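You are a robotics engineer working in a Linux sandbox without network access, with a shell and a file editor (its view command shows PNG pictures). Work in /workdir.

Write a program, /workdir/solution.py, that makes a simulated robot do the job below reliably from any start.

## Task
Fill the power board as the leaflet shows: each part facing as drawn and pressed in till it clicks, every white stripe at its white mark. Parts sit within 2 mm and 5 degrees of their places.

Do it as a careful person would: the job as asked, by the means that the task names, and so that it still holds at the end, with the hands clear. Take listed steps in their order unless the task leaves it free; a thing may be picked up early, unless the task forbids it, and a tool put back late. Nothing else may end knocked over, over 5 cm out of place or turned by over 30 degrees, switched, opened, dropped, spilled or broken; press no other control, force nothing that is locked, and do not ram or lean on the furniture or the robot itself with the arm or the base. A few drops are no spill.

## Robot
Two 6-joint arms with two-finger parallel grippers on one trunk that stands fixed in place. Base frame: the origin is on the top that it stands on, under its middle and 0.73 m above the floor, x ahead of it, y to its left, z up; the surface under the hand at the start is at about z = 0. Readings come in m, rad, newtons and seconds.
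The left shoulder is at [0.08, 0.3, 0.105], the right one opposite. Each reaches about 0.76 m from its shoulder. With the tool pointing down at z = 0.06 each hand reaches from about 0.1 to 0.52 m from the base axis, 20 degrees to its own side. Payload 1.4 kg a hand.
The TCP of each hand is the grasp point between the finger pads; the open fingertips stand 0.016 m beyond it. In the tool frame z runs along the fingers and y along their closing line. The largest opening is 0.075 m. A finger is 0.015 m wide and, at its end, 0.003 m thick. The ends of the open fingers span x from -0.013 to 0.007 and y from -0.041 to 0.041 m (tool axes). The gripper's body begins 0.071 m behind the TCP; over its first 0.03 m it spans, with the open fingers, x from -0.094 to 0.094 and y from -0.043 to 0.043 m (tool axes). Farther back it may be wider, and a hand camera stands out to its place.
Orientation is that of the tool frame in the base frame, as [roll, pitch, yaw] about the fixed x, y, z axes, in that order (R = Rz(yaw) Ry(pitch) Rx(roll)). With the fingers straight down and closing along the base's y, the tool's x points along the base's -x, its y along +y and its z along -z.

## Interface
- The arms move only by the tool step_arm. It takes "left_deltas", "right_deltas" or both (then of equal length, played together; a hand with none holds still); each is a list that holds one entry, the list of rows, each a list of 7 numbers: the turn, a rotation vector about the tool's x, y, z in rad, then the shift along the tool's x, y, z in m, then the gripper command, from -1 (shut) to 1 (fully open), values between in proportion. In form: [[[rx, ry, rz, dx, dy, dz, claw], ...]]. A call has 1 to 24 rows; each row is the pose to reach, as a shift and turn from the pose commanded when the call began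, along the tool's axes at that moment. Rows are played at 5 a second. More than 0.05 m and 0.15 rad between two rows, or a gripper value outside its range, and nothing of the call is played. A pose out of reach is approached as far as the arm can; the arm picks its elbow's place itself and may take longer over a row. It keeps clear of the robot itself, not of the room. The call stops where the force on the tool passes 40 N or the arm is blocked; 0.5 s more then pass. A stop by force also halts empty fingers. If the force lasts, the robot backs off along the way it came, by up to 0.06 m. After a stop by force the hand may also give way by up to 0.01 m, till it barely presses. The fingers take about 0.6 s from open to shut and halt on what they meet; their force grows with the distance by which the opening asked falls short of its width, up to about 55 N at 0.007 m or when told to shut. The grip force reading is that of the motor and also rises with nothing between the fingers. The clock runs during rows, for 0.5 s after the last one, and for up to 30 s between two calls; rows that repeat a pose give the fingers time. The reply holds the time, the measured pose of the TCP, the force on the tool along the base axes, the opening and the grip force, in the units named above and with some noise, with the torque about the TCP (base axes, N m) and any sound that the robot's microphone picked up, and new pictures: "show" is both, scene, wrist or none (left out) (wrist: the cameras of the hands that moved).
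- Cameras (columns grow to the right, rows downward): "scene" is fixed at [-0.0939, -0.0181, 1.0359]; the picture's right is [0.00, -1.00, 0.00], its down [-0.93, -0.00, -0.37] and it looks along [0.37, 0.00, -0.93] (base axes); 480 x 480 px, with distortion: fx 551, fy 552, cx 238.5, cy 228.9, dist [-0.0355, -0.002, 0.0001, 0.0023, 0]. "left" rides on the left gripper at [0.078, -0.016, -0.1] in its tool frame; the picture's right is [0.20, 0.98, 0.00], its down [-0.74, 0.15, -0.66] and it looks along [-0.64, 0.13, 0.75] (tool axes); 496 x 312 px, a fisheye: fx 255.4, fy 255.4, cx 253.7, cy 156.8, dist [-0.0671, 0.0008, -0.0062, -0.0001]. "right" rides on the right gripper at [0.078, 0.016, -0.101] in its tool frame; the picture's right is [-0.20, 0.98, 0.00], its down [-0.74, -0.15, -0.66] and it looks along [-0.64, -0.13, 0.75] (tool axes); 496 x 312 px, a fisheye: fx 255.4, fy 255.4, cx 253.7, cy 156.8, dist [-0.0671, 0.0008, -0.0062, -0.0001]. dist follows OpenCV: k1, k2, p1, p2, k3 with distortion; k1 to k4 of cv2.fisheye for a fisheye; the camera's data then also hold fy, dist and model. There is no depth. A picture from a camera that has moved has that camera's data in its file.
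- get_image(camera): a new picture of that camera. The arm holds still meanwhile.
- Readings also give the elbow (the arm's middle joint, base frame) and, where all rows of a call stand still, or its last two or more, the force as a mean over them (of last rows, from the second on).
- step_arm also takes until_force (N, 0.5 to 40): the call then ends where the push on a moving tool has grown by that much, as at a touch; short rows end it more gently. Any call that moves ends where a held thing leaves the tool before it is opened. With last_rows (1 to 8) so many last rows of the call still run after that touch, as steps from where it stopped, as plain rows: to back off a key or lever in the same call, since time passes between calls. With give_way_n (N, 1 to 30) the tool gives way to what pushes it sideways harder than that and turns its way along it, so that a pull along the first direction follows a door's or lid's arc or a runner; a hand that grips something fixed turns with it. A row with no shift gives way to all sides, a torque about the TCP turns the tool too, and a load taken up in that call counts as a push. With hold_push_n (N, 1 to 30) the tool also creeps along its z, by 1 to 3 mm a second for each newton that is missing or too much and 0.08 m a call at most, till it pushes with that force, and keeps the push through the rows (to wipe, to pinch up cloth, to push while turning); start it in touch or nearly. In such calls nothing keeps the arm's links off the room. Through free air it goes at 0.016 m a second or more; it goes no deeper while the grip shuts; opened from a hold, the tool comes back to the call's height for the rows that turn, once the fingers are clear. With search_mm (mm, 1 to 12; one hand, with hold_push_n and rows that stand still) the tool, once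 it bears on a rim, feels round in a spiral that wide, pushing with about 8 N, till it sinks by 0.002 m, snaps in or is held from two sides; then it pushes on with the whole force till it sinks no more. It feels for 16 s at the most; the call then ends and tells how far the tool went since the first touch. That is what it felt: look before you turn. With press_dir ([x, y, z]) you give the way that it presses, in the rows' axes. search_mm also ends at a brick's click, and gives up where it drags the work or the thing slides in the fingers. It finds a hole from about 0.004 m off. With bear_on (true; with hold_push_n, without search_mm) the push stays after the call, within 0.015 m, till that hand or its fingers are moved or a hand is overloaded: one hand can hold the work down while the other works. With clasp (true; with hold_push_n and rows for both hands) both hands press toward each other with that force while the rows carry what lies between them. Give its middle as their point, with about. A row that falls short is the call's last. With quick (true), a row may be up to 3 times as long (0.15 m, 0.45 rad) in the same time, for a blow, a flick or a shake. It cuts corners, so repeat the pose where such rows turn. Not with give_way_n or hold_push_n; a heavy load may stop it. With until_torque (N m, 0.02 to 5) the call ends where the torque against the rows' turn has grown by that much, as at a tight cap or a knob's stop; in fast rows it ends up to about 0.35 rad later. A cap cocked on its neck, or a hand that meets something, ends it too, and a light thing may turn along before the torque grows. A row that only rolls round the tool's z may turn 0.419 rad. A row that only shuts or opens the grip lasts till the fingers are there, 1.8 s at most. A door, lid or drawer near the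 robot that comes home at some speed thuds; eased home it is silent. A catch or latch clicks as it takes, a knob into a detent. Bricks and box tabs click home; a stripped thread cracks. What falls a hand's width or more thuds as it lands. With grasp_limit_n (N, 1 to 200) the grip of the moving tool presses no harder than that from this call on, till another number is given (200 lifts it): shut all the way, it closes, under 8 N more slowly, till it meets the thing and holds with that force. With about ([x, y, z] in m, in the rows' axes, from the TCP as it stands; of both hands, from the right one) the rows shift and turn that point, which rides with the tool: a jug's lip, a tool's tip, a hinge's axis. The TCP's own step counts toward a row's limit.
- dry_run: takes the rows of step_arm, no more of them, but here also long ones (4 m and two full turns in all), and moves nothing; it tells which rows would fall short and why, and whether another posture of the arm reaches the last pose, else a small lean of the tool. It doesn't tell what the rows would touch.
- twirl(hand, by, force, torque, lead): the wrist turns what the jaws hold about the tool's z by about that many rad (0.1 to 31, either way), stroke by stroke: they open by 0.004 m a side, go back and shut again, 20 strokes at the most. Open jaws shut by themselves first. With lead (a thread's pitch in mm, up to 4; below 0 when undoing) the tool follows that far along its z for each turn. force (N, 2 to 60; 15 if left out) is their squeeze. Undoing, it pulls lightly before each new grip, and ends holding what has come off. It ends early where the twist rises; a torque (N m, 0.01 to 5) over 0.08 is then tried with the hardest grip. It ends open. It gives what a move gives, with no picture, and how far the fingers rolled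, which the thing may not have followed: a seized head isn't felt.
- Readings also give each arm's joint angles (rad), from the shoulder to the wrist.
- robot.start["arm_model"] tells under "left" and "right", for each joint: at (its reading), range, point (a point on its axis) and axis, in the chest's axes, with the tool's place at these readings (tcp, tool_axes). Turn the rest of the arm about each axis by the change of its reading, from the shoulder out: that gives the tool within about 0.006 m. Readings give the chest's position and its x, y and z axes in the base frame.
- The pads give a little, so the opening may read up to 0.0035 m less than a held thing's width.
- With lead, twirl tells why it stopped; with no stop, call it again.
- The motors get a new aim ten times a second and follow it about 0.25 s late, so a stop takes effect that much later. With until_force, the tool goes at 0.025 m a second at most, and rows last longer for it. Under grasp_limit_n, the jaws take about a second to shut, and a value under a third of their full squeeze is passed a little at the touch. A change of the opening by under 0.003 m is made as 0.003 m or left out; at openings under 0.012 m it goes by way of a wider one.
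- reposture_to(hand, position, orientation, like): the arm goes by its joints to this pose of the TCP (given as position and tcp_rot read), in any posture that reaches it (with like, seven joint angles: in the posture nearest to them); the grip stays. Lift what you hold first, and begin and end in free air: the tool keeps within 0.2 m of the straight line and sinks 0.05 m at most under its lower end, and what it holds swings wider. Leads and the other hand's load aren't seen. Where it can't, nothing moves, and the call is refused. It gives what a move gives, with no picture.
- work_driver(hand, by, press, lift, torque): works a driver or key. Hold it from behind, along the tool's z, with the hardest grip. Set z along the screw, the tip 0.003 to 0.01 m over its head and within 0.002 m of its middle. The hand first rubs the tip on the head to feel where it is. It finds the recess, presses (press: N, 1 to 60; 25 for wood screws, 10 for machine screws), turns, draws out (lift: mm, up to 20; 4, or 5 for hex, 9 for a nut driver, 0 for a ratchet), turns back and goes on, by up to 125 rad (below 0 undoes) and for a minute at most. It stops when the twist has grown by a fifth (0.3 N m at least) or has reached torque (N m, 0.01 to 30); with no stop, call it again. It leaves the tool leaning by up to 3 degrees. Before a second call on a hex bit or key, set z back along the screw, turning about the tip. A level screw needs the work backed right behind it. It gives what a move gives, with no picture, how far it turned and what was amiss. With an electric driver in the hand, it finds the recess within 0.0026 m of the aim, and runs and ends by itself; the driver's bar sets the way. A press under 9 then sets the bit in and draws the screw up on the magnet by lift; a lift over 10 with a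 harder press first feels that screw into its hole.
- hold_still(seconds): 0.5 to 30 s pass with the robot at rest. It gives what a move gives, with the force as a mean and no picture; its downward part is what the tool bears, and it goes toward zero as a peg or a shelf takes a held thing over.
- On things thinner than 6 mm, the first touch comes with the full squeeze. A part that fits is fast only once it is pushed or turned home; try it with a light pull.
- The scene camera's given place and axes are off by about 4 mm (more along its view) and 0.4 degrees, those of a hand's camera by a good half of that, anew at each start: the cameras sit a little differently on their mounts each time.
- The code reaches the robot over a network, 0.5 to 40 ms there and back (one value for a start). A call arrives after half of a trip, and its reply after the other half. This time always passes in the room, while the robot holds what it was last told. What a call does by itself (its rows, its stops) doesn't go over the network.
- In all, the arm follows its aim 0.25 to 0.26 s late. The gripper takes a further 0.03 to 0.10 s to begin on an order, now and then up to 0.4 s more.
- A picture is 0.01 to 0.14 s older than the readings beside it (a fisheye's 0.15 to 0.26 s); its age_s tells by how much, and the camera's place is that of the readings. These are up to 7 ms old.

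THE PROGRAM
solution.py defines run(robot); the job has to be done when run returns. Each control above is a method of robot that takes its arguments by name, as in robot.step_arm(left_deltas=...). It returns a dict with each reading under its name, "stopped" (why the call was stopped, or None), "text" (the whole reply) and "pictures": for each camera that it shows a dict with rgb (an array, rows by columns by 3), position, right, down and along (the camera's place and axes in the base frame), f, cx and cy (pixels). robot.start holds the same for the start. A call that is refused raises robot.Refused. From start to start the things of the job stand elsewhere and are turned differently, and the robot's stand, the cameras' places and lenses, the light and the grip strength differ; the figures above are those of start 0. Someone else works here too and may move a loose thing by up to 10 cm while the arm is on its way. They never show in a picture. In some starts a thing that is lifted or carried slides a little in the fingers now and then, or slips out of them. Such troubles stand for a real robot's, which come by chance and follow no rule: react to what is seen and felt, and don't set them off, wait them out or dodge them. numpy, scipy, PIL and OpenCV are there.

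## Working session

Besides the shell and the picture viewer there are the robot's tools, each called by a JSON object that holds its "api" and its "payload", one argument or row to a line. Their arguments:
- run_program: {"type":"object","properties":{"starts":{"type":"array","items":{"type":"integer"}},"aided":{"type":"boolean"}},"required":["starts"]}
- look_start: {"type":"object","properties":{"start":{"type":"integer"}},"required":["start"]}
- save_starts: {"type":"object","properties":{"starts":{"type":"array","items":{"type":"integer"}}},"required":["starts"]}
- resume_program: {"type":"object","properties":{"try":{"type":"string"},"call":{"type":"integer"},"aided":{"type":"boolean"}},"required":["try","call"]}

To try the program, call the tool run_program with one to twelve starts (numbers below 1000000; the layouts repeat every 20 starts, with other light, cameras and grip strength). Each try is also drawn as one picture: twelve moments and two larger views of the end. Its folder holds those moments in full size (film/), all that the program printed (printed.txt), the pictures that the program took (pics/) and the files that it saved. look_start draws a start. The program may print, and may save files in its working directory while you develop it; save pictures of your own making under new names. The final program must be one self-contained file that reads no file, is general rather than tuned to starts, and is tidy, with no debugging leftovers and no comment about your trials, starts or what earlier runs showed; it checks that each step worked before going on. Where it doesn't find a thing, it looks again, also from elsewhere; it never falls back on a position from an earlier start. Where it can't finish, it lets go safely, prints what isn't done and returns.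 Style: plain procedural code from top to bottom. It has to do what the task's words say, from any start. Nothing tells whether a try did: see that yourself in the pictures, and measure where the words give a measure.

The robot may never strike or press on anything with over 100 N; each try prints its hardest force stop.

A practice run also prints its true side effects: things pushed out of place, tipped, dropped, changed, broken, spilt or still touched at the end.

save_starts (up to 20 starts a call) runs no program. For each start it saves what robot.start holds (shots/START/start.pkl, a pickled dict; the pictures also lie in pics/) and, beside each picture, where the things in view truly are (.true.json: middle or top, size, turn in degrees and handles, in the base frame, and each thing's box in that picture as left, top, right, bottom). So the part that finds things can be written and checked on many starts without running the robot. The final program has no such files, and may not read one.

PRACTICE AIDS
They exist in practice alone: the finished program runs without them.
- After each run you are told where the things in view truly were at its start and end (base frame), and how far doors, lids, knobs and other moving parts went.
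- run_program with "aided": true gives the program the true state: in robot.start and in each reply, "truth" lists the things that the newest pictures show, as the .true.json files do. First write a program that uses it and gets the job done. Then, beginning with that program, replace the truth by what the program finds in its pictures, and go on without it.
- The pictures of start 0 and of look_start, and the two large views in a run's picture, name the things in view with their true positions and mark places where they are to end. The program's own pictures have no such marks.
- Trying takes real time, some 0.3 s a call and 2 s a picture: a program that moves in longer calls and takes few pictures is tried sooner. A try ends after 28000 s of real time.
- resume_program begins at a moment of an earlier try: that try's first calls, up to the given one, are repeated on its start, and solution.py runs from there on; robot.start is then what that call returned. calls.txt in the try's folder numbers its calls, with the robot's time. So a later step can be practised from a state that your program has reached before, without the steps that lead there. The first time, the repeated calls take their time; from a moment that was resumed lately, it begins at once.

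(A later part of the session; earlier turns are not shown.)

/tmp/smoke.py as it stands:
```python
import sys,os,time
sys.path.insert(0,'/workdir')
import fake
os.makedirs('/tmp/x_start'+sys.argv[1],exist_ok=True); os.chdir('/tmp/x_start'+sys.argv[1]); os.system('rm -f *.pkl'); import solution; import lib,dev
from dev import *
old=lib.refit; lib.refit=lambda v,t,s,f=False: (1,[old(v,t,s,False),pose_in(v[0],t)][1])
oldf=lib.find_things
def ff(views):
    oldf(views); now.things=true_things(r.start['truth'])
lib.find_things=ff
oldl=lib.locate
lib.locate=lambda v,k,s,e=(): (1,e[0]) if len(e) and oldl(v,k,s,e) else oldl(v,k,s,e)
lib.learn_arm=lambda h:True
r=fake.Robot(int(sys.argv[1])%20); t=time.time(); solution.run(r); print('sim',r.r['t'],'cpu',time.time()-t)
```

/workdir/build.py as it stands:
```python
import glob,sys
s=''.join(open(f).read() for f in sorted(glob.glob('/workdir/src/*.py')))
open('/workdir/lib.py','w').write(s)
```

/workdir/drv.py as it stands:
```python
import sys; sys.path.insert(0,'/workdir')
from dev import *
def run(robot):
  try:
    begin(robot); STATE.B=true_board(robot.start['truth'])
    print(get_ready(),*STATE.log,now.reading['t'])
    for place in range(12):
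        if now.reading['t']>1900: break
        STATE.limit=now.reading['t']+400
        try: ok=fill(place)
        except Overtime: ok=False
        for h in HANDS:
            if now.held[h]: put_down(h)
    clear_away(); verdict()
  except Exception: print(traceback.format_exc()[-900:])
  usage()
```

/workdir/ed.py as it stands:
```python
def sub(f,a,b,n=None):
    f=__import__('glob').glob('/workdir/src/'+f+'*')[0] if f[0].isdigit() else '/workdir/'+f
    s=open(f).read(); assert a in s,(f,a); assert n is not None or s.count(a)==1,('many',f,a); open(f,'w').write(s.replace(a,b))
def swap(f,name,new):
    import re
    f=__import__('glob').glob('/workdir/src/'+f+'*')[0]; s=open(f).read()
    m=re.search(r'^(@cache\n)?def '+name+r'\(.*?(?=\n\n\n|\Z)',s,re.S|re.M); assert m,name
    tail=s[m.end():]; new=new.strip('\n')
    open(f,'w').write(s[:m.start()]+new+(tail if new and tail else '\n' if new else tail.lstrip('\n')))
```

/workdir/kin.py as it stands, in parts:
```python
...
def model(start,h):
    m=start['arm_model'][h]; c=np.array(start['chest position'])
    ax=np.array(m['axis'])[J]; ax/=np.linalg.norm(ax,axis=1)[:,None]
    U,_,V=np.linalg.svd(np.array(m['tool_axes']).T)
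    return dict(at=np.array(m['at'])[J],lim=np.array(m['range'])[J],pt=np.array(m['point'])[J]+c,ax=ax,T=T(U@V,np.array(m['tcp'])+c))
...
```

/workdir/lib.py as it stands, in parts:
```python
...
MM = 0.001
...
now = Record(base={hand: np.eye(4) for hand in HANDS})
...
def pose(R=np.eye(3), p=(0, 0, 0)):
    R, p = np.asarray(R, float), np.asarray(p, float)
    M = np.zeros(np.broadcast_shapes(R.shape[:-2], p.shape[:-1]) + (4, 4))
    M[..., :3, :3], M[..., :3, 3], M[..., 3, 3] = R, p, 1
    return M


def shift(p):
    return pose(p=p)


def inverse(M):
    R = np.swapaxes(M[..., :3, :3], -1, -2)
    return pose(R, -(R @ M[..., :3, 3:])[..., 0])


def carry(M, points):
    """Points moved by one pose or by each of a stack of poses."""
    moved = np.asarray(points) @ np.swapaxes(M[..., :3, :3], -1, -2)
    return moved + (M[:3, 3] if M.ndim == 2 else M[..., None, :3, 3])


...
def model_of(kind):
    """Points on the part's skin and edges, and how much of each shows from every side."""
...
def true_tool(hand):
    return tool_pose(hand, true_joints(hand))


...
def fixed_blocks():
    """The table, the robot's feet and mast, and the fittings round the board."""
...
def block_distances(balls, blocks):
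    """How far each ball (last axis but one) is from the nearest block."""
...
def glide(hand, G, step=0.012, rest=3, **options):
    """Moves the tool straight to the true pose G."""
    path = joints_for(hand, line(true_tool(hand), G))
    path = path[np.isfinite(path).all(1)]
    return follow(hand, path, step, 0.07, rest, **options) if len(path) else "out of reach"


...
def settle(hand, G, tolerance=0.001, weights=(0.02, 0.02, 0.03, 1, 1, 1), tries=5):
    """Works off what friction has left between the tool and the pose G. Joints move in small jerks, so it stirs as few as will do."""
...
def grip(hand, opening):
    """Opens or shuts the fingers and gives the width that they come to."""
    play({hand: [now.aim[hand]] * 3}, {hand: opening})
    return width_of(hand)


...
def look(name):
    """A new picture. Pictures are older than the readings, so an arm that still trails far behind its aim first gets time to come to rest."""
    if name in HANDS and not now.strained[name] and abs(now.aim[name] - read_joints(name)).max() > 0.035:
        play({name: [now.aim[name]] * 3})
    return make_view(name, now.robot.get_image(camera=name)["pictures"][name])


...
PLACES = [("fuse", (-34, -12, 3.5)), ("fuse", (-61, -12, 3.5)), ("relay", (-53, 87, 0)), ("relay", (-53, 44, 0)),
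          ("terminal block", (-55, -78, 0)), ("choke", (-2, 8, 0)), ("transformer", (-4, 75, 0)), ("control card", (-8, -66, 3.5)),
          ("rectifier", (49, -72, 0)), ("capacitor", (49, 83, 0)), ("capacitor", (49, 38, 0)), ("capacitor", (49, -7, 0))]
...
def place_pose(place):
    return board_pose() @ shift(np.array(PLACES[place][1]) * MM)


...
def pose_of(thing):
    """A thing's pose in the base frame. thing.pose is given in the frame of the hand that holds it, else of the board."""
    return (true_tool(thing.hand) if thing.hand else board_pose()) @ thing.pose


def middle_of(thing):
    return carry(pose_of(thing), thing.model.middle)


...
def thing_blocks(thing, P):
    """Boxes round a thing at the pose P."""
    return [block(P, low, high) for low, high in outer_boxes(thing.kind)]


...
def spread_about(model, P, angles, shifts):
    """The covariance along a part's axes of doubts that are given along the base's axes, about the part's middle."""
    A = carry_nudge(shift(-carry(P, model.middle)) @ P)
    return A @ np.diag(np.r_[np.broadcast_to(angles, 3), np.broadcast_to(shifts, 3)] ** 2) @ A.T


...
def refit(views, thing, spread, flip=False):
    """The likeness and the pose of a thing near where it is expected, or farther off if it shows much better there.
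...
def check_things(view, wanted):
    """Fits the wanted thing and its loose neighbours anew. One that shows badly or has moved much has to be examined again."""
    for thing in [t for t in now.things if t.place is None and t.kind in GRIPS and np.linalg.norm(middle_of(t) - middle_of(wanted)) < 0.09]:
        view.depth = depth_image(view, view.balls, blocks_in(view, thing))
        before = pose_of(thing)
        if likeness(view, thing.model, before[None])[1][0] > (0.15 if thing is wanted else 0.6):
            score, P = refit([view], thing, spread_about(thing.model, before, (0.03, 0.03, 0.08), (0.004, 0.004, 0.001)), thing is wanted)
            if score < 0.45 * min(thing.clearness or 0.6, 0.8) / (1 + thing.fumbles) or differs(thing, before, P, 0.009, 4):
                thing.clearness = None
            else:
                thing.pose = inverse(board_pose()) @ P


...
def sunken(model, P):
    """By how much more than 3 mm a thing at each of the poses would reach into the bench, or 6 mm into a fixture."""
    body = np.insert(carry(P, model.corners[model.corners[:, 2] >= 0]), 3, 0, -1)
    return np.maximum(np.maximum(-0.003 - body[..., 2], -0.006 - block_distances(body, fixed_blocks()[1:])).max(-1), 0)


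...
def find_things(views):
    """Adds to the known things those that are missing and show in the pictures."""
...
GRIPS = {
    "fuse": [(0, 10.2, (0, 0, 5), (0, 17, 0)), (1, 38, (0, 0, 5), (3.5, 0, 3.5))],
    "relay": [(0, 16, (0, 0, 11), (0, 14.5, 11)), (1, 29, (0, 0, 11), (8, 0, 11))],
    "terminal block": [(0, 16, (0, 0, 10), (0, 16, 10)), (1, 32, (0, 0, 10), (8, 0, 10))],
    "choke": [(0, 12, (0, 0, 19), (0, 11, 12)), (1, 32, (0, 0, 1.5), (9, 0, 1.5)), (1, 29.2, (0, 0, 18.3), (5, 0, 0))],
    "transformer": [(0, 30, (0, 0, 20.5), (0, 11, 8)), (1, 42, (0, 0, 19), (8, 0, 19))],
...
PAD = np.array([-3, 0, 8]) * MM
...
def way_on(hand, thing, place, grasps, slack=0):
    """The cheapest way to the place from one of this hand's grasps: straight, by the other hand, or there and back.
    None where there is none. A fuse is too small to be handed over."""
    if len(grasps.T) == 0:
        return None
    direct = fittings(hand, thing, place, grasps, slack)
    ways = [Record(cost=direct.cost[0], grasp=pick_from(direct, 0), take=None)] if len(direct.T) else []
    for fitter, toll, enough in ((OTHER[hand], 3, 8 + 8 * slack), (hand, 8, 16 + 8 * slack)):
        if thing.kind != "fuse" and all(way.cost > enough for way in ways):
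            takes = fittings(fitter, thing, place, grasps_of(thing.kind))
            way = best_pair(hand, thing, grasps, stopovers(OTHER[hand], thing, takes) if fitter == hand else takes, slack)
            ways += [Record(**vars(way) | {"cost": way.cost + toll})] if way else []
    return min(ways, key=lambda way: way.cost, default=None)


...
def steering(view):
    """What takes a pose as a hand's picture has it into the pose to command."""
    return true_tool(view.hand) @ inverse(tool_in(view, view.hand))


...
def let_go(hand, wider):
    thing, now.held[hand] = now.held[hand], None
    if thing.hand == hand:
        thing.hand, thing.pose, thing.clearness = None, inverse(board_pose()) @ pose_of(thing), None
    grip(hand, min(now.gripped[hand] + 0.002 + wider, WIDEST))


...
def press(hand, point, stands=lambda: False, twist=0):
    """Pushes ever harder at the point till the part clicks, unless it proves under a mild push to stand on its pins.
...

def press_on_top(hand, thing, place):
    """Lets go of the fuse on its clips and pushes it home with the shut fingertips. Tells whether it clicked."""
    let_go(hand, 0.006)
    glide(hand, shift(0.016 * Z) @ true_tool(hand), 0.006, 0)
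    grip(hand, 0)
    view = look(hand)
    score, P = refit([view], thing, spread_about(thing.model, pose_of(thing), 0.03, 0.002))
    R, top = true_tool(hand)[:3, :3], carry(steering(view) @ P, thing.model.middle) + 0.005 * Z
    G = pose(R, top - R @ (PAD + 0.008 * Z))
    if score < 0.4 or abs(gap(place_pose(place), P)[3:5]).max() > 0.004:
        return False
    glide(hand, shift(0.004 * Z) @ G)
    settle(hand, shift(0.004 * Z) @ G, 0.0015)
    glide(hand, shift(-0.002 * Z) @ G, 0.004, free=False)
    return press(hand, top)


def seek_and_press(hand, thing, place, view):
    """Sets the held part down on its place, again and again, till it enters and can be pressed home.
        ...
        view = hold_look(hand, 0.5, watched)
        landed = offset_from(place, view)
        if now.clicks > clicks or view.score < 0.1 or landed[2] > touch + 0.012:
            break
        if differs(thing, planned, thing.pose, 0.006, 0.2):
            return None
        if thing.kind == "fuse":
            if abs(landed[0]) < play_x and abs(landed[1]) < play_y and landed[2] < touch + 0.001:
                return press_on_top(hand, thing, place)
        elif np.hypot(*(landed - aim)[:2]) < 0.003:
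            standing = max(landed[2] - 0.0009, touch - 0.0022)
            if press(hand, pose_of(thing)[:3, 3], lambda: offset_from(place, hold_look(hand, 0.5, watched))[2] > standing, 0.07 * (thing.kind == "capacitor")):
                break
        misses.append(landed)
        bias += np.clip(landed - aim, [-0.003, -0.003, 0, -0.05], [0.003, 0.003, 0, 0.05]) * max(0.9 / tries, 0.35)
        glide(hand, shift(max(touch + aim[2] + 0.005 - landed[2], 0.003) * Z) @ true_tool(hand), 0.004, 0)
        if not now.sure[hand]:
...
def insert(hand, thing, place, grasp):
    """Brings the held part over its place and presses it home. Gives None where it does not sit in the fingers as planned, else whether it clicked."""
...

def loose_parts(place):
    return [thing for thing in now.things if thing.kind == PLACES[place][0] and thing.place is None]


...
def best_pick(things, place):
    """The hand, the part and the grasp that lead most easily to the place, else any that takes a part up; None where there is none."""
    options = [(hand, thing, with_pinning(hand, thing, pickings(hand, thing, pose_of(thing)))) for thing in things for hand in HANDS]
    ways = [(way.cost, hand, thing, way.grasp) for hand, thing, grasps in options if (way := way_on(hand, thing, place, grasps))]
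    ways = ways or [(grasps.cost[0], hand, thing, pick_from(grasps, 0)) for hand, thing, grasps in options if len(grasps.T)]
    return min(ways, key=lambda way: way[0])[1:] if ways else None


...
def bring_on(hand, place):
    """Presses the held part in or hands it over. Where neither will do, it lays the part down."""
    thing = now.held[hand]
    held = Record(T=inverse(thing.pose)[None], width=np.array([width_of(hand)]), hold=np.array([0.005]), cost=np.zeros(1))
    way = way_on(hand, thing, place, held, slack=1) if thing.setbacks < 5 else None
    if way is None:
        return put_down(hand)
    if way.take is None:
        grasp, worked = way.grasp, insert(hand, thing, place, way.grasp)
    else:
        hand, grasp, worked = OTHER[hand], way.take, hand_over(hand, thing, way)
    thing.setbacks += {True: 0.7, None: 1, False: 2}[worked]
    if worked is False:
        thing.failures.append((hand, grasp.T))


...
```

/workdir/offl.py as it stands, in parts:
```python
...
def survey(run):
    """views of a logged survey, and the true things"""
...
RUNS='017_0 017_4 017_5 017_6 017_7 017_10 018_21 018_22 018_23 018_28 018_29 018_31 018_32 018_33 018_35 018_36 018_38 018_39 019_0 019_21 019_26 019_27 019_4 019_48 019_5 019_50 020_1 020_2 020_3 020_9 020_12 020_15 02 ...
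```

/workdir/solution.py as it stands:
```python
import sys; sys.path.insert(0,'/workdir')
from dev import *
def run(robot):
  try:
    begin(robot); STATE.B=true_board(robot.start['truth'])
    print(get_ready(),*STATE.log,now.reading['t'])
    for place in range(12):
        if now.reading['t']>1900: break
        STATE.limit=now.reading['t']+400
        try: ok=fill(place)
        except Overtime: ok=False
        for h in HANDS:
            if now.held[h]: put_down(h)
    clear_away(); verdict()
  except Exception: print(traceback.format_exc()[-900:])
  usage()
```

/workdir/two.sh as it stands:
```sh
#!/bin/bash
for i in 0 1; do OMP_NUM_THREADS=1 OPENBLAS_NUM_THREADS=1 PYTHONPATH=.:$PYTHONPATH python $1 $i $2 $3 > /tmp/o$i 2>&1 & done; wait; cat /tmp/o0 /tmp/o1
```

```bash
cd /workdir; cat > /tmp/e7.py <<'EOF'
from ed import *
swap('70','loose_parts','''
def loose_parts():
    return [thing for thing in now.things if thing.kind in GRIPS and thing.place is None and thing.hand is None]


def in_the_way(place):
    """The loose parts that lie on the board at the place or close beside it."""
    room, found = thing_blocks(model_of(PLACES[place][0]), shift(np.array(PLACES[place][1]) * MM)), []
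    for thing in loose_parts():
        points = np.insert(carry(thing.pose, thing.model.edge), 3, 0, -1)
        if ((abs(points[:, :2]) < (0.072, 0.108)).all(1) & (block_distances(points, room) < 0.022)).any():
            found.append(thing)
    return found


def due_parts(place):
    """The parts to take up next: those that lie in the way, else those that belong at the place."""
    return in_the_way(place) or [thing for thing in loose_parts() if thing.kind == PLACES[place][0]]
''')
sub('70','loose_parts(place)','due_parts(place)',9)
sub('70','''for hand, thing, grasps in options if (way := way_on(hand, thing, place, grasps))]''','''for hand, thing, grasps in options if (way := way_on(hand, thing, place, grasps))]''')
sub('70','if thing.setbacks < 5 else None','if thing.setbacks < 5 and not in_the_way(place) else None')
sub('50','''    if len(grasps.T) == 0:
        return None
    direct =''','''    if len(grasps.T) == 0 or thing.kind != PLACES[place][0]:
        return None
    direct =''')
sub('45','for thing in [t for t in now.things if t.place is None and t.kind in GRIPS and np.linalg.norm(middle_of(t) - middle_of(wanted)) < 0.09]:','for thing in [t for t in loose_parts() if np.linalg.norm(middle_of(t) - middle_of(wanted)) < 0.09]:')
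swap('60','press_on_top','''
def press_on_top(hand, thing, place):
    """Lets go of the fuse on its clips and, if it stays there, pushes it home with the shut fingertips."""
    clicks = now.clicks
    let_go(hand, 0.006)
    glide(hand, shift(0.016 * Z) @ true_tool(hand), 0.006, 0)
    grip(hand, 0)
    view = look(hand)
    score, P = refit([view], thing, spread_about(thing.model, pose_of(thing), 0.03, 0.002))
    R, top = true_tool(hand)[:3, :3], carry(steering(view) @ P, thing.model.middle) + 0.005 * Z
    G = pose(R, top - R @ (PAD + 0.008 * Z))
    if score > 0.65 and abs(carry(inverse(place_pose(place)) @ P, thing.model.middle)[:2]).max() < 0.004:
        glide(hand, shift(0.004 * Z) @ G)
        settle(hand, shift(0.004 * Z) @ G, 0.0015)
        glide(hand, shift(-0.002 * Z) @ G, 0.004, free=False)
        if now.clicks == clicks:
            press(hand, top)
''')
sub('60','''                return press_on_top(hand, thing, place)''','''                press_on_top(hand, thing, place)
                break''')
sub('47','''np.maximum(np.maximum(-0.003 - body[..., 2], -0.006 - block_distances(body, fixed_blocks()[1:])).max(-1), 0)''','''np.maximum(-0.003 - body[..., 2], np.clip(-0.006 - block_distances(body, fixed_blocks()[1:]), 0, 0.008)).max(-1)''')
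EOF
PYTHONPATH=. python /tmp/e7.py; python build.py; ls *.py /tmp/*.py | tr '\n' ' '; grep -l "survey(" *.py /tmp/*.py
```

```text
/tmp/a.py /tmp/b.py /tmp/c.py /tmp/cal.py /tmp/cal2.py /tmp/cal3.py /tmp/capev.py /tmp/capev2.py /tmp/capset.py /tmp/capv.py /tmp/capv2.py /tmp/capv3.py /tmp/capv4.py /tmp/card.py /tmp/d.py /tmp/d2.py /tmp/df.py /tmp/df2.py /tmp/df3.py /tmp/df4.py /tmp/dr.py /tmp/e.py /tmp/e1.py /tmp/e2.py /tmp/e3.py /tmp/e4.py /tmp/e5.py /tmp/e6.py /tmp/e7.py /tmp/fb.py /tmp/flipfit.py /tmp/flipset.py /tmp/fz.py /tmp/g.py /tmp/g1.py /tmp/jumps.py /tmp/l1.py /tmp/lay.py /tmp/lf.py /tmp/m.py /tmp/m1.py /tmp/m2.py /tmp/m3.py /tmp/mc.py /tmp/nf.py /tmp/nf2.py /tmp/ov.py /tmp/r2.py /tmp/r3.py /tmp/rest.py /tmp/smoke.py /tmp/spin.py /tmp/t.py /tmp/tab.py /tmp/top.py /tmp/v1.py /tmp/why.py /tmp/wt.py an1.py ba.py ba2.py build.py cal1.py cal2.py cal3.py cam.py carve.py crops.py dev.py dev_old.py drv.py dry.py dry2.py ed.py exp_insert.py exset.py exv.py fake.py fitdev.py fuses.py fv.py inerr.py kin.py lib.py mfit.py nth.py obs.py offl.py ortho.py pk.py plan1.py plot.py refits.py rfv.py show.py sock.py sol_stub.py solution.py t1.py t10.py t11.py t12.py t13.py t14.py t15.py t16.py t17.py t2.py t3.py t4.py t5.py t6.py t7.py t8.py t9.py truth.py fuses.py
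offl.py
/tmp/a.py
/tmp/c.py
/tmp/d.py
```

```bash
cd /workdir; cat > svy.py <<'EOF'
# two.sh svy.py TAG : find_things on logged surveys
from offl import *
import sys
runs=RUNS+'022_11 022_13 022_14 022_17 022_19 022_62 022_63 022_75 024_24 024_25 024_34 024_37 024_40 024_41 024_51 024_75'.split()
for run in runs[18:][int(sys.argv[1])::2]:
    try: views,truth=survey(run)
    except FileNotFoundError: continue
    now.phantoms=[]; t0=time.process_time()
    V=[v for v in views if 'learn_arm' not in v.tag and 'find_board' not in v.tag]
    find_things(V); out=[]
    for t in truth:
        d=[np.linalg.norm((middle_of(x)-t.c)[:2]) for x in now.things if x.kind==t.kind]
        if not d or min(d)>(.012 if t.kind in GRIPS else .02): out.append(f"{t.kind[:5]}:{min(d,default=-.001)*1000:.0f}")
    print(run,len(V),len(truth),len(now.things),*out,f'{time.process_time()-t0:.0f}s',flush=True)
EOF
time ./two.sh svy.py x
```

```text
019_0 13 14 14 19s
019_26 13 14 14 20s
019_4 13 14 14 20s
019_5 13 14 14 22s
020_1 13 14 14 21s
020_3 13 14 14 21s
020_12 13 14 14 19s
020_16 13 14 14 20s
022_11 13 14 14 19s
022_14 13 14 14 21s
022_19 13 14 14 19s
022_63 13 14 14 16s
024_24 13 14 14 19s
024_34 13 14 14 20s
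024_40 13 14 14 24s
024_51 13 14 14 23s
019_21 24 14 14 23s
019_27 13 14 14 19s
019_48 13 14 14 20s
019_50 13 14 14 19s
020_2 13 14 14 20s
020_9 13 14 14 20s
020_15 13 14 14 20s
020_18 13 14 14 20s
022_13 13 14 14 19s
022_17 13 14 14 18s
022_62 13 14 14 22s
022_75 24 14 14 capac:16 termi:13 27s
024_25 13 15 14 choke:17 28s
024_37 13 14 14 24s
024_41 13 14 14 20s
024_75 13 14 14 23s
real	6m0.489s
user	11m31.755s
sys	0m1.643s
```

```bash
cd /workdir; cmp drv.py solution.py; PYTHONPATH=.:$PYTHONPATH timeout 500 python /tmp/smoke.py 3 2>&1 | tail -8
```

```text
               ~~~~~~^^^^^^^^^^^^^^^^^^^^^^^^^^^^^^^^^^^^^^^^^^^^^^^^^^^^
  File "/tmp/smoke.py", line 12, in <lambda>
    lib.locate=lambda v,k,s,e=(): (1,e[0]) if len(e) and oldl(v,k,s,e) else oldl(v,k,s,e)
                                              ~~~^^^
TypeError: object of type 'types.SimpleNamespace' has no len()

t114 cpu12 mem240
sim 114.00000000000001 cpu 11.24955153465271
```

```bash
cd /workdir; sed -i 's/lib.locate=lambda v,k,s,e=(): (1,e\[0\]) if len(e) and oldl(v,k,s,e) else oldl(v,k,s,e)/lib.locate=lambda v,k,s,e=None: (1,lib.pose_of(e)) if e and oldl(v,k,s,e) else oldl(v,k,s,e)/' /tmp/smoke.py; PYTHONPATH=.:$PYTHONPATH timeout 550 python /tmp/smoke.py 3 2>&1 | tail -18
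```

```text
True S12+13-gre S10+13-gre 107.30000000000001
0 fus E1.0 E1.0 Pl top 0N Il2 61s 
1 fus Pr top Ir!2 E1.0(126/79) E1.0(126/79) E1.0(126/79) E1.0(126/79) lose-fus S4+13-gre E1.0 E1.0 Pl top 7N Il2 166s 
2 rel E1.0 E1.0(5/180) Pl Hl 0N Ir1 69s 
3 rel Pl Hl 7N Ir2 68s 
4 ter E1.0 Pl Hl 0N Ir1 71s 
5 cho E1.0(8/176) Pl Hl 7N Ir2 75s 
6 tra E1.0 Pr Hr 12N Il1 66s 
7 con E1.0 Pr Hr 12N Il1 67s 
8 rec E1.0(5/180) Pr Hr 0N Il1 62s 
9 cap E1.0 E1.0 E1.0 Pr Hr 0N Il1 81s 
10 cap Pl Hl 7N Ir2 62s 
11 cap Pl Hl 0N Ir1 59s 
VERDICT 0fus:d129z-24a-79t81 1fus:d124z-24a-79t81 2rel:d202z-21a-61t90 3rel:d217z-21a-61t90 4ter:d77z-20a-24t90 5cho:d106z-26a21t95 6tra:d373z-15a-24t139 7con:d176z-26a-147t90 8rec:d272z-25a-94t90 9cap:d76z-25a70t90 10cap:d85z-25a70t90 11cap:d113z-25a70t90
t1019 cpu192 mem498
sim 1019.2 cpu 152.5073914527893
```

{"api": "run_program", "payload": {
  "starts": [94,85,86,87,88,89,90,92],
  "aided": true
}}

```text
start 94: the program ran to its end; ended at 1264 s after 790 calls; force stops 0; side effects: none; picture: runs/026_start94/film.png
truly, at the start (base frame, m): striped capacitor middle [0.444, 0.237, 0.018], turned -40.0 degrees; striped capacitor middle [0.157, -0.07, 0.018], turned 85.0 degrees; striped capacitor middle [0.452, 0.031, 0.022], turned -58.0 degrees; board relay middle [0.327, 0.215, 0.008], turned 173.0 degrees; board relay middle [0.487, -0.065, 0.008], turned -119.0 degrees; ring choke middle [0.419, 0.128, 0.026], turned 44.0 degrees; finned rectifier middle [0.513, -0.367, 0.013], turned -78.0 degrees; board transformer middle [0.501, -0.141, 0.022], turned 89.0 degrees; terminal block middle [0.123, -0.173, 0.008], turned 117.0 degrees; cartridge fuse middle [0.219, -0.114, 0.005], turned -32.0 degrees;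 cartridge fuse middle [0.353, -0.415, 0.005], turned -154.0 degrees; control card middle [0.176, -0.28, 0.006], turned -159.0 degrees; gas nozzle middle [0.36, 0.3, 0.039], turned -90.0 degrees; grey parts pad middle [0.35, -0.305, 0.011], turned -90.0 degrees; copper contact tip middle [0.26, 0.355, 0.021], turned -90.0 degrees; contact tip rack middle [0.26, 0.355, 0.006], turned -90.0 degrees
truly, at the end (base frame, m): striped capacitor middle [0.4, -0.062, 0.043], turned -90.0 degrees; striped capacitor middle [0.399, -0.107, 0.043], turned -90.0 degrees; striped capacitor middle [0.399, -0.017, 0.043], turned -90.0 degrees; board relay middle [0.297, -0.013, 0.029], turned -90.0 degrees; board relay middle [0.297, -0.056, 0.029], turned -90.0 degrees; ring choke middle [0.348, -0.092, 0.034], turned -90.0 degrees; finned rectifier middle [0.4, -0.172, 0.038], turned -90.0 degrees; board transformer middle [0.346, -0.025, 0.037], turned -90.0 degrees; terminal block middle [0.295, -0.178, 0.028], turned -90.0 degrees; cartridge fuse middle [0.316, -0.113, 0.029], turned -90.0 degrees; cartridge fuse middle [0.289, -0.112, 0.029], turned -90.0 degrees; control card middle [0.337, -0.166, 0.044], turned -90.0 degrees; copper contact tip middle [0.26, 0.355, 0.021], turned -90.0 degrees; push rivet middle [0.24, -0.472, 0.014], turned -90.0 degrees; contact tip rack middle [0.26, 0.355, 0.006], turned -90.0 degrees; fan housing middle [0.36, -0.505, 0.021], turned -90.0 degrees
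True S12+14 111.6
0 fus lose-fus E0.0(88/0) E0.8 S12+1 E1.0 Pr top 12N Ir1 160s 
1 fus Pr top 12N Ir1 48s 
2 rel E1.1 E1.0 Pl Hl 17N Ir1 106s 
3 rel Pr Hr 22N Il2 88s 
4 ter E1.2 Pr Hr 12N Il1 83s 
5 cho E1.0 blk pull Pl 12N Il1 88s 
6 tra E1.1 Pr Hr! Hr 17N Il1 105s 
7 con E1.2 Pr Hr 7N Il1 82s 
8 rec E1.0 Pr Hr Hl 17N Ir1 107s 
9 cap E1.4 E1.3 E1.3 Pl Hl 17N Ir2 110s 
10 cap Pl Hl 17N Ir2 90s 
11 cap Pl Hl 22Nt Ir1 80s 
VERDICT ALL OK
t1264 cpu185 mem504

start 85: the program ran to its end; ended at 1419 s after 864 calls; force stops 0; side effects: none; picture: runs/026_start85/film.png
truly, at the start (base frame, m): striped capacitor middle [0.2, 0.14, 0.018], turned -99.0 degrees; striped capacitor middle [0.503, 0.092, 0.018], turned 127.0 degrees; striped capacitor middle [0.348, 0.305, 0.018], turned 139.0 degrees; board relay middle [0.509, 0.267, 0.008], turned -119.0 degrees; board relay middle [0.471, 0.019, 0.008], turned -179.0 degrees; ring choke middle [0.257, 0.148, 0.028], turned -119.0 degrees; finned rectifier middle [0.16, -0.22, 0.013], turned -138.0 degrees; board transformer middle [0.462, -0.305, 0.022], turned -134.0 degrees; terminal block middle [0.209, 0.0, 0.008], turned -141.0 degrees; cartridge fuse middle [0.255, 0.023, 0.005], turned 88.0 degrees; cartridge fuse middle [0.382, -0.302, 0.005], turned -40.0 degrees; control card middle [0.183, -0.091, 0.006], turned 166.0 degrees; gas nozzle middle [0.36, 0.4, 0.039], turned -90.0 degrees; pink parts pad middle [0.346, 0.207, 0.006], turned -93.0 degrees; grey parts pad middle [0.35, -0.205, 0.011], turned -90.0 degrees; fan housing middle [0.36, -0.405, 0.021], turned -90.0 degrees
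truly, at the end (base frame, m): striped capacitor middle [0.399, 0.083, 0.043], turned -90.0 degrees; striped capacitor middle [0.399, -0.007, 0.043], turned -90.0 degrees; striped capacitor middle [0.398, 0.038, 0.043], turned -90.0 degrees; board relay middle [0.297, 0.087, 0.029], turned -90.0 degrees; board relay middle [0.297, 0.044, 0.029], turned -90.0 degrees; ring choke middle [0.348, 0.008, 0.034], turned -90.0 degrees; finned rectifier middle [0.4, -0.072, 0.038], turned -89.0 degrees; board transformer middle [0.346, 0.075, 0.037], turned -90.0 degrees; terminal block middle [0.295, -0.078, 0.028], turned -89.0 degrees; cartridge fuse middle [0.316, -0.012, 0.029], turned 90.0 degrees; cartridge fuse middle [0.289, -0.012, 0.029], turned -90.0 degrees; control card middle [0.337, -0.066, 0.044], turned -90.0 degrees; gas nozzle middle [0.36, 0.4, 0.039], turned -90.0 degrees; copper contact tip middle [0.26, 0.455, 0.021], turned -90.0 degrees; push rivet middle [0.24, -0.417, 0.014], turned -90.0 degrees; fan housing middle [0.36, -0.405, 0.021], turned -90.0 degrees
True S12+13-fus S10+1 181.2
0 fus E0.9 E0.8 Pr? lose-fus E0.0(72/7) S12+1 E0.9 Pl top 12N Il1 160s 
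1 fus Gr? E0.9 Gr? lose-fus E0.0(49/15) S12+1 E0.8 Gr? E0.8 Pr top 12N Ir1 219s 
2 rel E1.0 E1.0 Pl Hl 17N Ir1 87s 
3 rel Pr Hr 17N Il1 85s 
4 ter E1.0 Pl Hl 0N Ir1 80s 
5 cho E1.0(1/8) pull Pr 22N Ir1 88s 
6 tra E1.0 Pr Hr 12N Il1 77s 
7 con E0.9 Pr Hr 7N Il1 67s 
8 rec E1.0 Pr Hr 17N Il1 76s 
9 cap E1.4(5/0) E1.3 E1.3 Pl? Pl Hl 17N Ir2 126s 
10 cap Pl Hl 17N Ir1 77s 
11 cap Pl Hl 22N Ir1 90s 
VERDICT ALL OK
t1419 cpu215 mem516

start 86: the program ran to its end; ended at 1193 s after 746 calls; force stops 0; side effects: none; picture: runs/026_start86/film.png
truly, at the start (base frame, m): striped capacitor middle [0.452, 0.396, 0.018], turned 0.0 degrees; striped capacitor middle [0.504, 0.302, 0.017], turned -33.0 degrees; striped capacitor middle [0.165, 0.146, 0.018], turned -11.0 degrees; board relay middle [0.186, 0.098, 0.008], turned -143.0 degrees; board relay middle [0.165, 0.349, 0.008], turned 100.0 degrees; ring choke middle [0.326, 0.384, 0.013], turned -28.0 degrees; finned rectifier middle [0.107, -0.111, 0.013], turned 18.0 degrees; board transformer middle [0.46, 0.041, 0.022], turned -88.0 degrees; terminal block middle [0.529, -0.162, 0.008], turned 23.0 degrees; cartridge fuse middle [0.242, 0.0, 0.005], turned 8.0 degrees; cartridge fuse middle [0.466, -0.222, 0.005], turned 109.0 degrees; control card middle [0.159, -0.187, 0.006], turned 2.0 degrees; fan housing middle [0.36, -0.305, 0.021], turned -90.0 degrees; pink parts pad middle [0.35, 0.305, 0.006], turned -90.0 degrees; push rivet middle [0.24, -0.272, 0.014], turned -90.0 degrees; push rivet middle [0.24, -0.317, 0.014], turned -90.0 degrees
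truly, at the end (base frame, m): striped capacitor middle [0.399, 0.138, 0.043], turned -90.0 degrees; striped capacitor middle [0.399, 0.093, 0.043], turned -90.0 degrees; striped capacitor middle [0.399, 0.183, 0.043], turned -90.0 degrees; board relay middle [0.297, 0.187, 0.029], turned -90.0 degrees; board relay middle [0.297, 0.144, 0.029], turned -90.0 degrees; ring choke middle [0.348, 0.108, 0.034], turned 89.0 degrees; finned rectifier middle [0.4, 0.028, 0.038], turned -90.0 degrees; board transformer middle [0.346, 0.175, 0.037], turned -90.0 degrees; terminal block middle [0.295, 0.022, 0.028], turned -90.0 degrees; cartridge fuse middle [0.289, 0.088, 0.029], turned -90.0 degrees; cartridge fuse middle [0.316, 0.087, 0.029], turned 90.0 degrees; control card middle [0.337, 0.034, 0.044], turned -90.0 degrees; push rivet middle [0.24, -0.407, 0.014], turned -90.0 degrees; gas nozzle middle [0.36, 0.5, 0.039], turned -90.0 degrees; push rivet middle [0.24, -0.362, 0.014], turned -90.0 degrees; shaft cap middle [0.27, -0.49, 0.006], turned -90.0 degrees
True S12+14 108.1
0 fus E0.9 E0.9 Pr top 12N Ir1 96s 
1 fus Pl Dl? E0.9 Pl top 12N Il1 92s 
2 rel E1.0 E1.1 Pr Hr 17N Il1 91s 
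3 rel Pl Hl Hr 17N Il1 93s 
4 ter E1.0 Pr Hr 12N Il1 80s 
5 cho E1.0 Pl Hl 17N Ir1 78s 
6 tra E1.3 Pr Hr 22N Il1 89s 
7 con E1.4 Pr Hr 7N Il4 101s 
8 rec E1.0 Pr Hr 12N Il1 82s 
9 cap E1.5 E1.3 E1.1 Pr Hr 17N Il1 106s 
10 cap Pl Hl 22N Ir1 87s 
11 cap Pl? Pl Hl! Hl 17N Ir1 84s 
VERDICT ALL OK
t1193 cpu174 mem480

start 87: the program ran to its end; ended at 1214 s after 782 calls; force stops 0; side effects: none; picture: runs/026_start87/film.png
truly, at the start (base frame, m): striped capacitor middle [0.429, 0.21, 0.018], turned -15.0 degrees; striped capacitor middle [0.253, 0.058, 0.018], turned -98.0 degrees; striped capacitor middle [0.201, 0.033, 0.018], turned -114.0 degrees; board relay middle [0.471, -0.011, 0.008], turned 9.0 degrees; board relay middle [0.184, 0.163, 0.008], turned -83.0 degrees; ring choke middle [0.349, 0.208, 0.008], turned -89.0 degrees; finned rectifier middle [0.478, -0.091, 0.013], turned 121.0 degrees; board transformer middle [0.242, -0.07, 0.022], turned 28.0 degrees; terminal block middle [0.461, -0.396, 0.008], turned -51.0 degrees; cartridge fuse middle [0.473, -0.16, 0.005], turned -133.0 degrees; cartridge fuse middle [0.154, -0.228, 0.005], turned 118.0 degrees; control card middle [0.438, -0.283, 0.018], turned 21.0 degrees; gas nozzle middle [0.36, 0.3, 0.039], turned -90.0 degrees; grey parts pad middle [0.337, -0.297, 0.011], turned -90.0 degrees; copper contact tip middle [0.26, 0.355, 0.021], turned -90.0 degrees; contact tip rack middle [0.26, 0.355, 0.006], turned -90.0 degrees
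truly, at the end (base frame, m): striped capacitor middle [0.399, -0.017, 0.043], turned -90.0 degrees; striped capacitor middle [0.399, -0.107, 0.043], turned -90.0 degrees; striped capacitor middle [0.399, -0.062, 0.043], turned -90.0 degrees; board relay middle [0.297, -0.056, 0.029], turned -90.0 degrees; board relay middle [0.297, -0.013, 0.029], turned -90.0 degrees; ring choke middle [0.348, -0.092, 0.034], turned 90.0 degrees; finned rectifier middle [0.4, -0.172, 0.038], turned -90.0 degrees; board transformer middle [0.346, -0.025, 0.037], turned -89.0 degrees; terminal block middle [0.295, -0.178, 0.028], turned -91.0 degrees; cartridge fuse middle [0.316, -0.112, 0.029], turned -90.0 degrees; cartridge fuse middle [0.289, -0.112, 0.029], turned 90.0 degrees; control card middle [0.337, -0.166, 0.044], turned -90.0 degrees; copper contact tip middle [0.26, 0.355, 0.021], turned -90.0 degrees; push rivet middle [0.24, -0.472, 0.014], turned -90.0 degrees; contact tip rack middle [0.26, 0.355, 0.006], turned -90.0 degrees; fan housing middle [0.36, -0.505, 0.021], turned -90.0 degrees
True S12+14 108.6
0 fus E0.9 E0.8 Pr top 12N Ir1 89s 
1 fus Pr top 12N Ir1 50s 
2 rel E1.0 E1.0 Pl Hl 17N Ir1 97s 
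3 rel Pl Hl 17N Ir1 76s 
4 ter E1.1 Pr Hr 12N Il1 82s 
A step was broken off: the choke has slipped out of the fingers
5 cho E1.0 lose-cho PlSLIP S4+1 E1.0 Pl Hl 12N Ir1 141s 
6 tra E1.1 Pl Hl Ir? 17N Ir2 95s 
7 con E1.3 Pr Hr 7N Il1 80s 
8 rec E1.2 Pr Hr Hl 17N Ir1 109s 
9 cap E1.4 E1.1 E1.3 Pl Hl 17N Ir1 106s 
10 cap Pl Hl? Hl 17N Ir1 88s 
11 cap Pl? Pl Hl 22Nt Ir1 84s 
VERDICT ALL OK
t1214 cpu175 mem477

start 88: the program ran to its end; ended at 1558 s after 996 calls; force stops 0; side effects: none; picture: runs/026_start88/film.png
truly, at the start (base frame, m): striped capacitor middle [0.169, 0.128, 0.018], turned 75.0 degrees; striped capacitor middle [0.349, 0.337, 0.018], turned 96.0 degrees; striped capacitor middle [0.278, 0.324, 0.018], turned -166.0 degrees; board relay middle [0.5, 0.195, 0.008], turned 116.0 degrees; board relay middle [0.194, -0.021, 0.008], turned -109.0 degrees; ring choke middle [0.478, 0.259, 0.008], turned 47.0 degrees; finned rectifier middle [0.18, -0.12, 0.013], turned 81.0 degrees; board transformer middle [0.465, 0.018, 0.022], turned -111.0 degrees; terminal block middle [0.134, -0.23, 0.008], turned -174.0 degrees; cartridge fuse middle [0.246, -0.053, 0.005], turned 11.0 degrees; cartridge fuse middle [0.506, -0.301, 0.005], turned 178.0 degrees; control card middle [0.237, 0.1, 0.006], turned 167.0 degrees; gas nozzle middle [0.36, 0.4, 0.039], turned -90.0 degrees; pink parts pad middle [0.35, 0.205, 0.006], turned -90.0 degrees; grey parts pad middle [0.35, -0.205, 0.011], turned -90.0 degrees; fan housing middle [0.36, -0.405, 0.021], turned -90.0 degrees
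truly, at the end (base frame, m): striped capacitor middle [0.399, 0.083, 0.043], turned -90.0 degrees; striped capacitor middle [0.399, -0.007, 0.043], turned -90.0 degrees; striped capacitor middle [0.399, 0.038, 0.043], turned -90.0 degrees; board relay middle [0.297, 0.044, 0.029], turned -90.0 degrees; board relay middle [0.297, 0.087, 0.029], turned -90.0 degrees; ring choke middle [0.348, 0.008, 0.034], turned -89.0 degrees; finned rectifier middle [0.4, -0.072, 0.038], turned -90.0 degrees; board transformer middle [0.346, 0.075, 0.037], turned -90.0 degrees; terminal block middle [0.295, -0.078, 0.028], turned -90.0 degrees; cartridge fuse middle [0.289, -0.011, 0.029], turned 90.0 degrees; cartridge fuse middle [0.316, -0.012, 0.029], turned 90.0 degrees; control card middle [0.337, -0.066, 0.044], turned -90.0 degrees; gas nozzle middle [0.36, 0.4, 0.039], turned -90.0 degrees; copper contact tip middle [0.26, 0.455, 0.021], turned -90.0 degrees; fan housing middle [0.36, -0.405, 0.021], turned -90.0 degrees; push rivet middle [0.24, -0.417, 0.014], turned -90.0 degrees
True S12+14 107.0
0 fus E1.0 E0.9 Pr top 26N Ir1 111s 
1 fus Pl Dl? E0.9 Pl Dl? E0.9 Pl Dl? E0.9 Pl top 12N Il1 163s 
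2 rel E1.0 E1.1 Pr Hr Il!8 22N Il2 236s 
3 rel Pl? lose-rel E0.0(58/8) S12+1 E1.1 Pl Hl 17N Ir1 162s 
4 ter E0.9 Pr! E0.9 Gr? E1.1 Pr Hr Hl 17N Ir1 156s 
5 cho E1.1 Pl Hl 12N Ir1 75s 
6 tra E1.1 Pr Hr 12N Il1 92s 
7 con E1.2 Pl Hl 12N Ir1 70s 
8 rec E1.1 Pl Hl 17N Ir1 84s 
9 cap E1.2 E1.3 E1.5 Pr Hr 17N Il1 110s 
10 cap Pl Hl 22Nt Ir1 81s 
11 cap Pl Hl blk 17N Ir3 104s 
VERDICT ALL OK
t1558 cpu221 mem472

start 89: the program ran to its end; ended at 1198 s after 760 calls; force stops 0; side effects: none; picture: runs/026_start89/film.png
truly, at the start (base frame, m): striped capacitor middle [0.532, 0.284, 0.018], turned 168.0 degrees; striped capacitor middle [0.247, 0.049, 0.018], turned -72.0 degrees; striped capacitor middle [0.504, 0.003, 0.018], turned 141.0 degrees; board relay middle [0.337, 0.322, 0.008], turned -23.0 degrees; board relay middle [0.209, 0.289, 0.008], turned -97.0 degrees; ring choke middle [0.253, -0.053, 0.008], turned -4.0 degrees; finned rectifier middle [0.468, -0.099, 0.013], turned -36.0 degrees; board transformer middle [0.486, -0.174, 0.016], turned -99.0 degrees; terminal block middle [0.093, -0.095, 0.008], turned 96.0 degrees; cartridge fuse middle [0.49, -0.252, 0.005], turned -106.0 degrees; cartridge fuse middle [0.167, 0.166, 0.005], turned 77.0 degrees; control card middle [0.175, -0.171, 0.006], turned -140.0 degrees; gas nozzle middle [0.36, 0.4, 0.039], turned -90.0 degrees; pink parts pad middle [0.35, 0.205, 0.006], turned -90.0 degrees; grey parts pad middle [0.35, -0.205, 0.011], turned -90.0 degrees; fan housing middle [0.36, -0.405, 0.021], turned -90.0 degrees
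truly, at the end (base frame, m): striped capacitor middle [0.399, 0.038, 0.043], turned -90.0 degrees; striped capacitor middle [0.399, -0.007, 0.043], turned -90.0 degrees; striped capacitor middle [0.399, 0.083, 0.043], turned -90.0 degrees; board relay middle [0.297, 0.044, 0.029], turned -90.0 degrees; board relay middle [0.297, 0.087, 0.029], turned -90.0 degrees; ring choke middle [0.348, 0.008, 0.034], turned -91.0 degrees; finned rectifier middle [0.4, -0.072, 0.038], turned -89.0 degrees; board transformer middle [0.346, 0.075, 0.037], turned -90.0 degrees; terminal block middle [0.295, -0.078, 0.028], turned -90.0 degrees; cartridge fuse middle [0.316, -0.012, 0.029], turned -90.0 degrees; cartridge fuse middle [0.289, -0.011, 0.029], turned 90.0 degrees; control card middle [0.337, -0.066, 0.044], turned -90.0 degrees; gas nozzle middle [0.36, 0.4, 0.039], turned -90.0 degrees; copper contact tip middle [0.26, 0.455, 0.021], turned -90.0 degrees; push rivet middle [0.24, -0.417, 0.014], turned -90.0 degrees; fan housing middle [0.36, -0.405, 0.021], turned -90.0 degrees
True S12+14 102.9
0 fus E1.0 E1.0 Pr top 12N Ir1 94s 
1 fus Pl top 12N Il2 51s 
2 rel E1.0 E1.0 Pl Hl 17N Ir1 87s 
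3 rel Pl Hl 17N Ir1 66s 
4 ter E1.0 Pr Hr 17N Il1 78s 
5 cho E1.0(7/82) Pl? E1.1 Gr? E1.1 Pr Hr blk 17N Il3 175s 
6 tra E1.2 Pr Hr 17N Il1 86s 
7 con E1.2 Pl Hl 12N Ir1 84s 
8 rec E1.2 Pr Hr 17N Il1 81s 
9 cap E1.4(6/1) E1.3 E1.2 Pr Hr 17N Il1 116s 
10 cap Pl? Pl Hl 17N Ir1 77s 
11 cap Pr? Pl Hl 17N Ir1 95s 
VERDICT ALL OK
t1198 cpu187 mem519

start 90: the program ran to its end; ended at 1355 s after 848 calls; force stops 0; side effects: none; picture: runs/026_start90/film.png
truly, at the start (base frame, m): striped capacitor middle [0.477, 0.037, 0.018], turned -4.0 degrees; striped capacitor middle [0.205, 0.177, 0.018], turned 78.0 degrees; striped capacitor middle [0.477, 0.136, 0.018], turned 57.0 degrees; board relay middle [0.413, 0.332, 0.008], turned 25.0 degrees; board relay middle [0.182, 0.264, 0.008], turned 15.0 degrees; ring choke middle [0.152, 0.091, 0.008], turned 39.0 degrees; finned rectifier middle [0.338, -0.304, 0.013], turned -130.0 degrees; board transformer middle [0.469, -0.112, 0.022], turned 73.0 degrees; terminal block middle [0.226, -0.051, 0.008], turned -17.0 degrees; cartridge fuse middle [0.184, 0.003, 0.005], turned 80.0 degrees; cartridge fuse middle [0.106, -0.12, 0.005], turned 153.0 degrees; control card middle [0.475, -0.032, 0.006], turned -144.0 degrees; gas nozzle middle [0.36, 0.4, 0.039], turned -90.0 degrees; pink parts pad middle [0.35, 0.205, 0.006], turned -90.0 degrees; grey parts pad middle [0.35, -0.205, 0.011], turned -90.0 degrees; fan housing middle [0.36, -0.405, 0.021], turned -90.0 degrees
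truly, at the end (base frame, m): striped capacitor middle [0.399, 0.083, 0.043], turned -90.0 degrees; striped capacitor middle [0.399, 0.038, 0.043], turned -90.0 degrees; striped capacitor middle [0.399, -0.007, 0.043], turned -90.0 degrees; board relay middle [0.297, 0.087, 0.029], turned -90.0 degrees; board relay middle [0.297, 0.044, 0.029], turned -90.0 degrees; ring choke middle [0.348, 0.008, 0.034], turned 90.0 degrees; finned rectifier middle [0.4, -0.072, 0.038], turned -90.0 degrees; board transformer middle [0.346, 0.075, 0.037], turned -90.0 degrees; terminal block middle [0.295, -0.078, 0.028], turned -91.0 degrees; cartridge fuse middle [0.316, -0.012, 0.029], turned 90.0 degrees; cartridge fuse middle [0.289, -0.012, 0.029], turned 90.0 degrees; control card middle [0.337, -0.066, 0.044], turned -90.0 degrees; gas nozzle middle [0.36, 0.4, 0.039], turned -90.0 degrees; push rivet middle [0.24, -0.417, 0.014], turned -90.0 degrees; fan housing middle [0.36, -0.405, 0.021], turned -90.0 degrees; push rivet middle [0.24, -0.462, 0.014], turned -90.0 degrees
True S12+14 109.7
0 fus E0.9 E1.0 Pl top 22N Il1 100s 
1 fus Pr top 12N Ir1 48s 
2 rel E1.0 E1.1 Pl? E1.0 Pl Hl 17N Ir1 117s 
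3 rel Pl Hl 17N Ir3 86s 
4 ter E1.1 Pr Hr 17N Il1 89s 
5 cho E1.0 Pr Hr 12N Il1 82s 
6 tra E1.0 Pr? E1.0 Pr? E1.0 Pr Hr 12N Il2 138s 
7 con E1.1 Pr Hr 12N Il1 74s 
8 rec E1.2 Pr Hr Il!1 Hl! Il? Dl? E1.0(0/179) Pr Hr 17N blk Il1 194s 
9 cap E1.3 E1.3 E1.4 Pr Hr Il!1 17N Il1 133s 
10 cap Pr Hr blk 17N Il2 98s 
11 cap Pl? Pl Hl 17N Ir1 79s 
VERDICT ALL OK
t1355 cpu211 mem514

start 92: the program ran to its end; ended at 1469 s after 935 calls; force stops 0; side effects: none; picture: runs/026_start92/film.png
truly, at the start (base frame, m): striped capacitor middle [0.543, 0.165, 0.018], turned -84.0 degrees; striped capacitor middle [0.24, -0.044, 0.018], turned 13.0 degrees; striped capacitor middle [0.231, -0.146, 0.018], turned 179.0 degrees; board relay middle [0.102, 0.059, 0.008], turned -6.0 degrees; board relay middle [0.479, -0.13, 0.008], turned -52.0 degrees; ring choke middle [0.215, -0.218, 0.008], turned 30.0 degrees; finned rectifier middle [0.474, -0.199, 0.013], turned -118.0 degrees; board transformer middle [0.188, -0.405, 0.022], turned -41.0 degrees; terminal block middle [0.15, -0.311, 0.008], turned 76.0 degrees; cartridge fuse middle [0.475, -0.028, 0.005], turned 39.0 degrees; cartridge fuse middle [0.265, 0.083, 0.005], turned -8.0 degrees; control card middle [0.576, -0.367, 0.006], turned 26.0 degrees; gas nozzle middle [0.36, 0.3, 0.039], turned -90.0 degrees; grey parts pad middle [0.35, -0.305, 0.011], turned -90.0 degrees; copper contact tip middle [0.26, 0.355, 0.021], turned -90.0 degrees; contact tip rack middle [0.26, 0.355, 0.006], turned -90.0 degrees
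truly, at the end (base frame, m): striped capacitor middle [0.399, -0.107, 0.043], turned -90.0 degrees; striped capacitor middle [0.399, -0.017, 0.043], turned -90.0 degrees; striped capacitor middle [0.399, -0.062, 0.043], turned -90.0 degrees; board relay middle [0.297, -0.013, 0.029], turned -90.0 degrees; board relay middle [0.297, -0.056, 0.029], turned -90.0 degrees; ring choke middle [0.348, -0.092, 0.034], turned 91.0 degrees; finned rectifier middle [0.4, -0.172, 0.038], turned -90.0 degrees; board transformer middle [0.346, -0.025, 0.037], turned -91.0 degrees; terminal block middle [0.295, -0.178, 0.028], turned -91.0 degrees; cartridge fuse middle [0.316, -0.112, 0.029], turned -90.0 degrees; cartridge fuse middle [0.289, -0.112, 0.029], turned -90.0 degrees; control card middle [0.337, -0.166, 0.044], turned -90.0 degrees; copper contact tip middle [0.26, 0.355, 0.021], turned -90.0 degrees; push rivet middle [0.24, -0.472, 0.014], turned -90.0 degrees; contact tip rack middle [0.26, 0.355, 0.006], turned -90.0 degrees; fan housing middle [0.36, -0.505, 0.021], turned -90.0 degrees
True S12+14 94.2
0 fus E1.1 E0.8 Pr top 22N Ir1 106s 
1 fus Pr top 12N Ir1 50s 
2 rel E1.2 E1.0 Pr Hr 12N Il1 90s 
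3 rel Pr Hr 17N Il2 82s 
4 ter E1.1 Pr Hr Hl 17N Ir1 103s 
5 cho E1.0 Pr Hr 12N Il1 82s 
6 tra E1.1 Pr Hr 17N Il2 109s 
7 con E1.3 Pr Hr Il? Il? Hl Hr? Hr? Dr? E1.2 Pl Hl! Hl! Hl Hr Dl? E1.5(1/180) Pl Hl 7N Ir1 326s 
8 rec E1.1 Pr Hr Hl 17N Ir2 113s 
9 cap E1.2 E0.8 E1.4 Pr Hr 17N Il1 126s 
10 cap Pl Hl 17N Ir1 73s 
11 cap Pl Hl blk blk 17N Ir3 109s 
VERDICT ALL OK
t1469 cpu206 mem494
```

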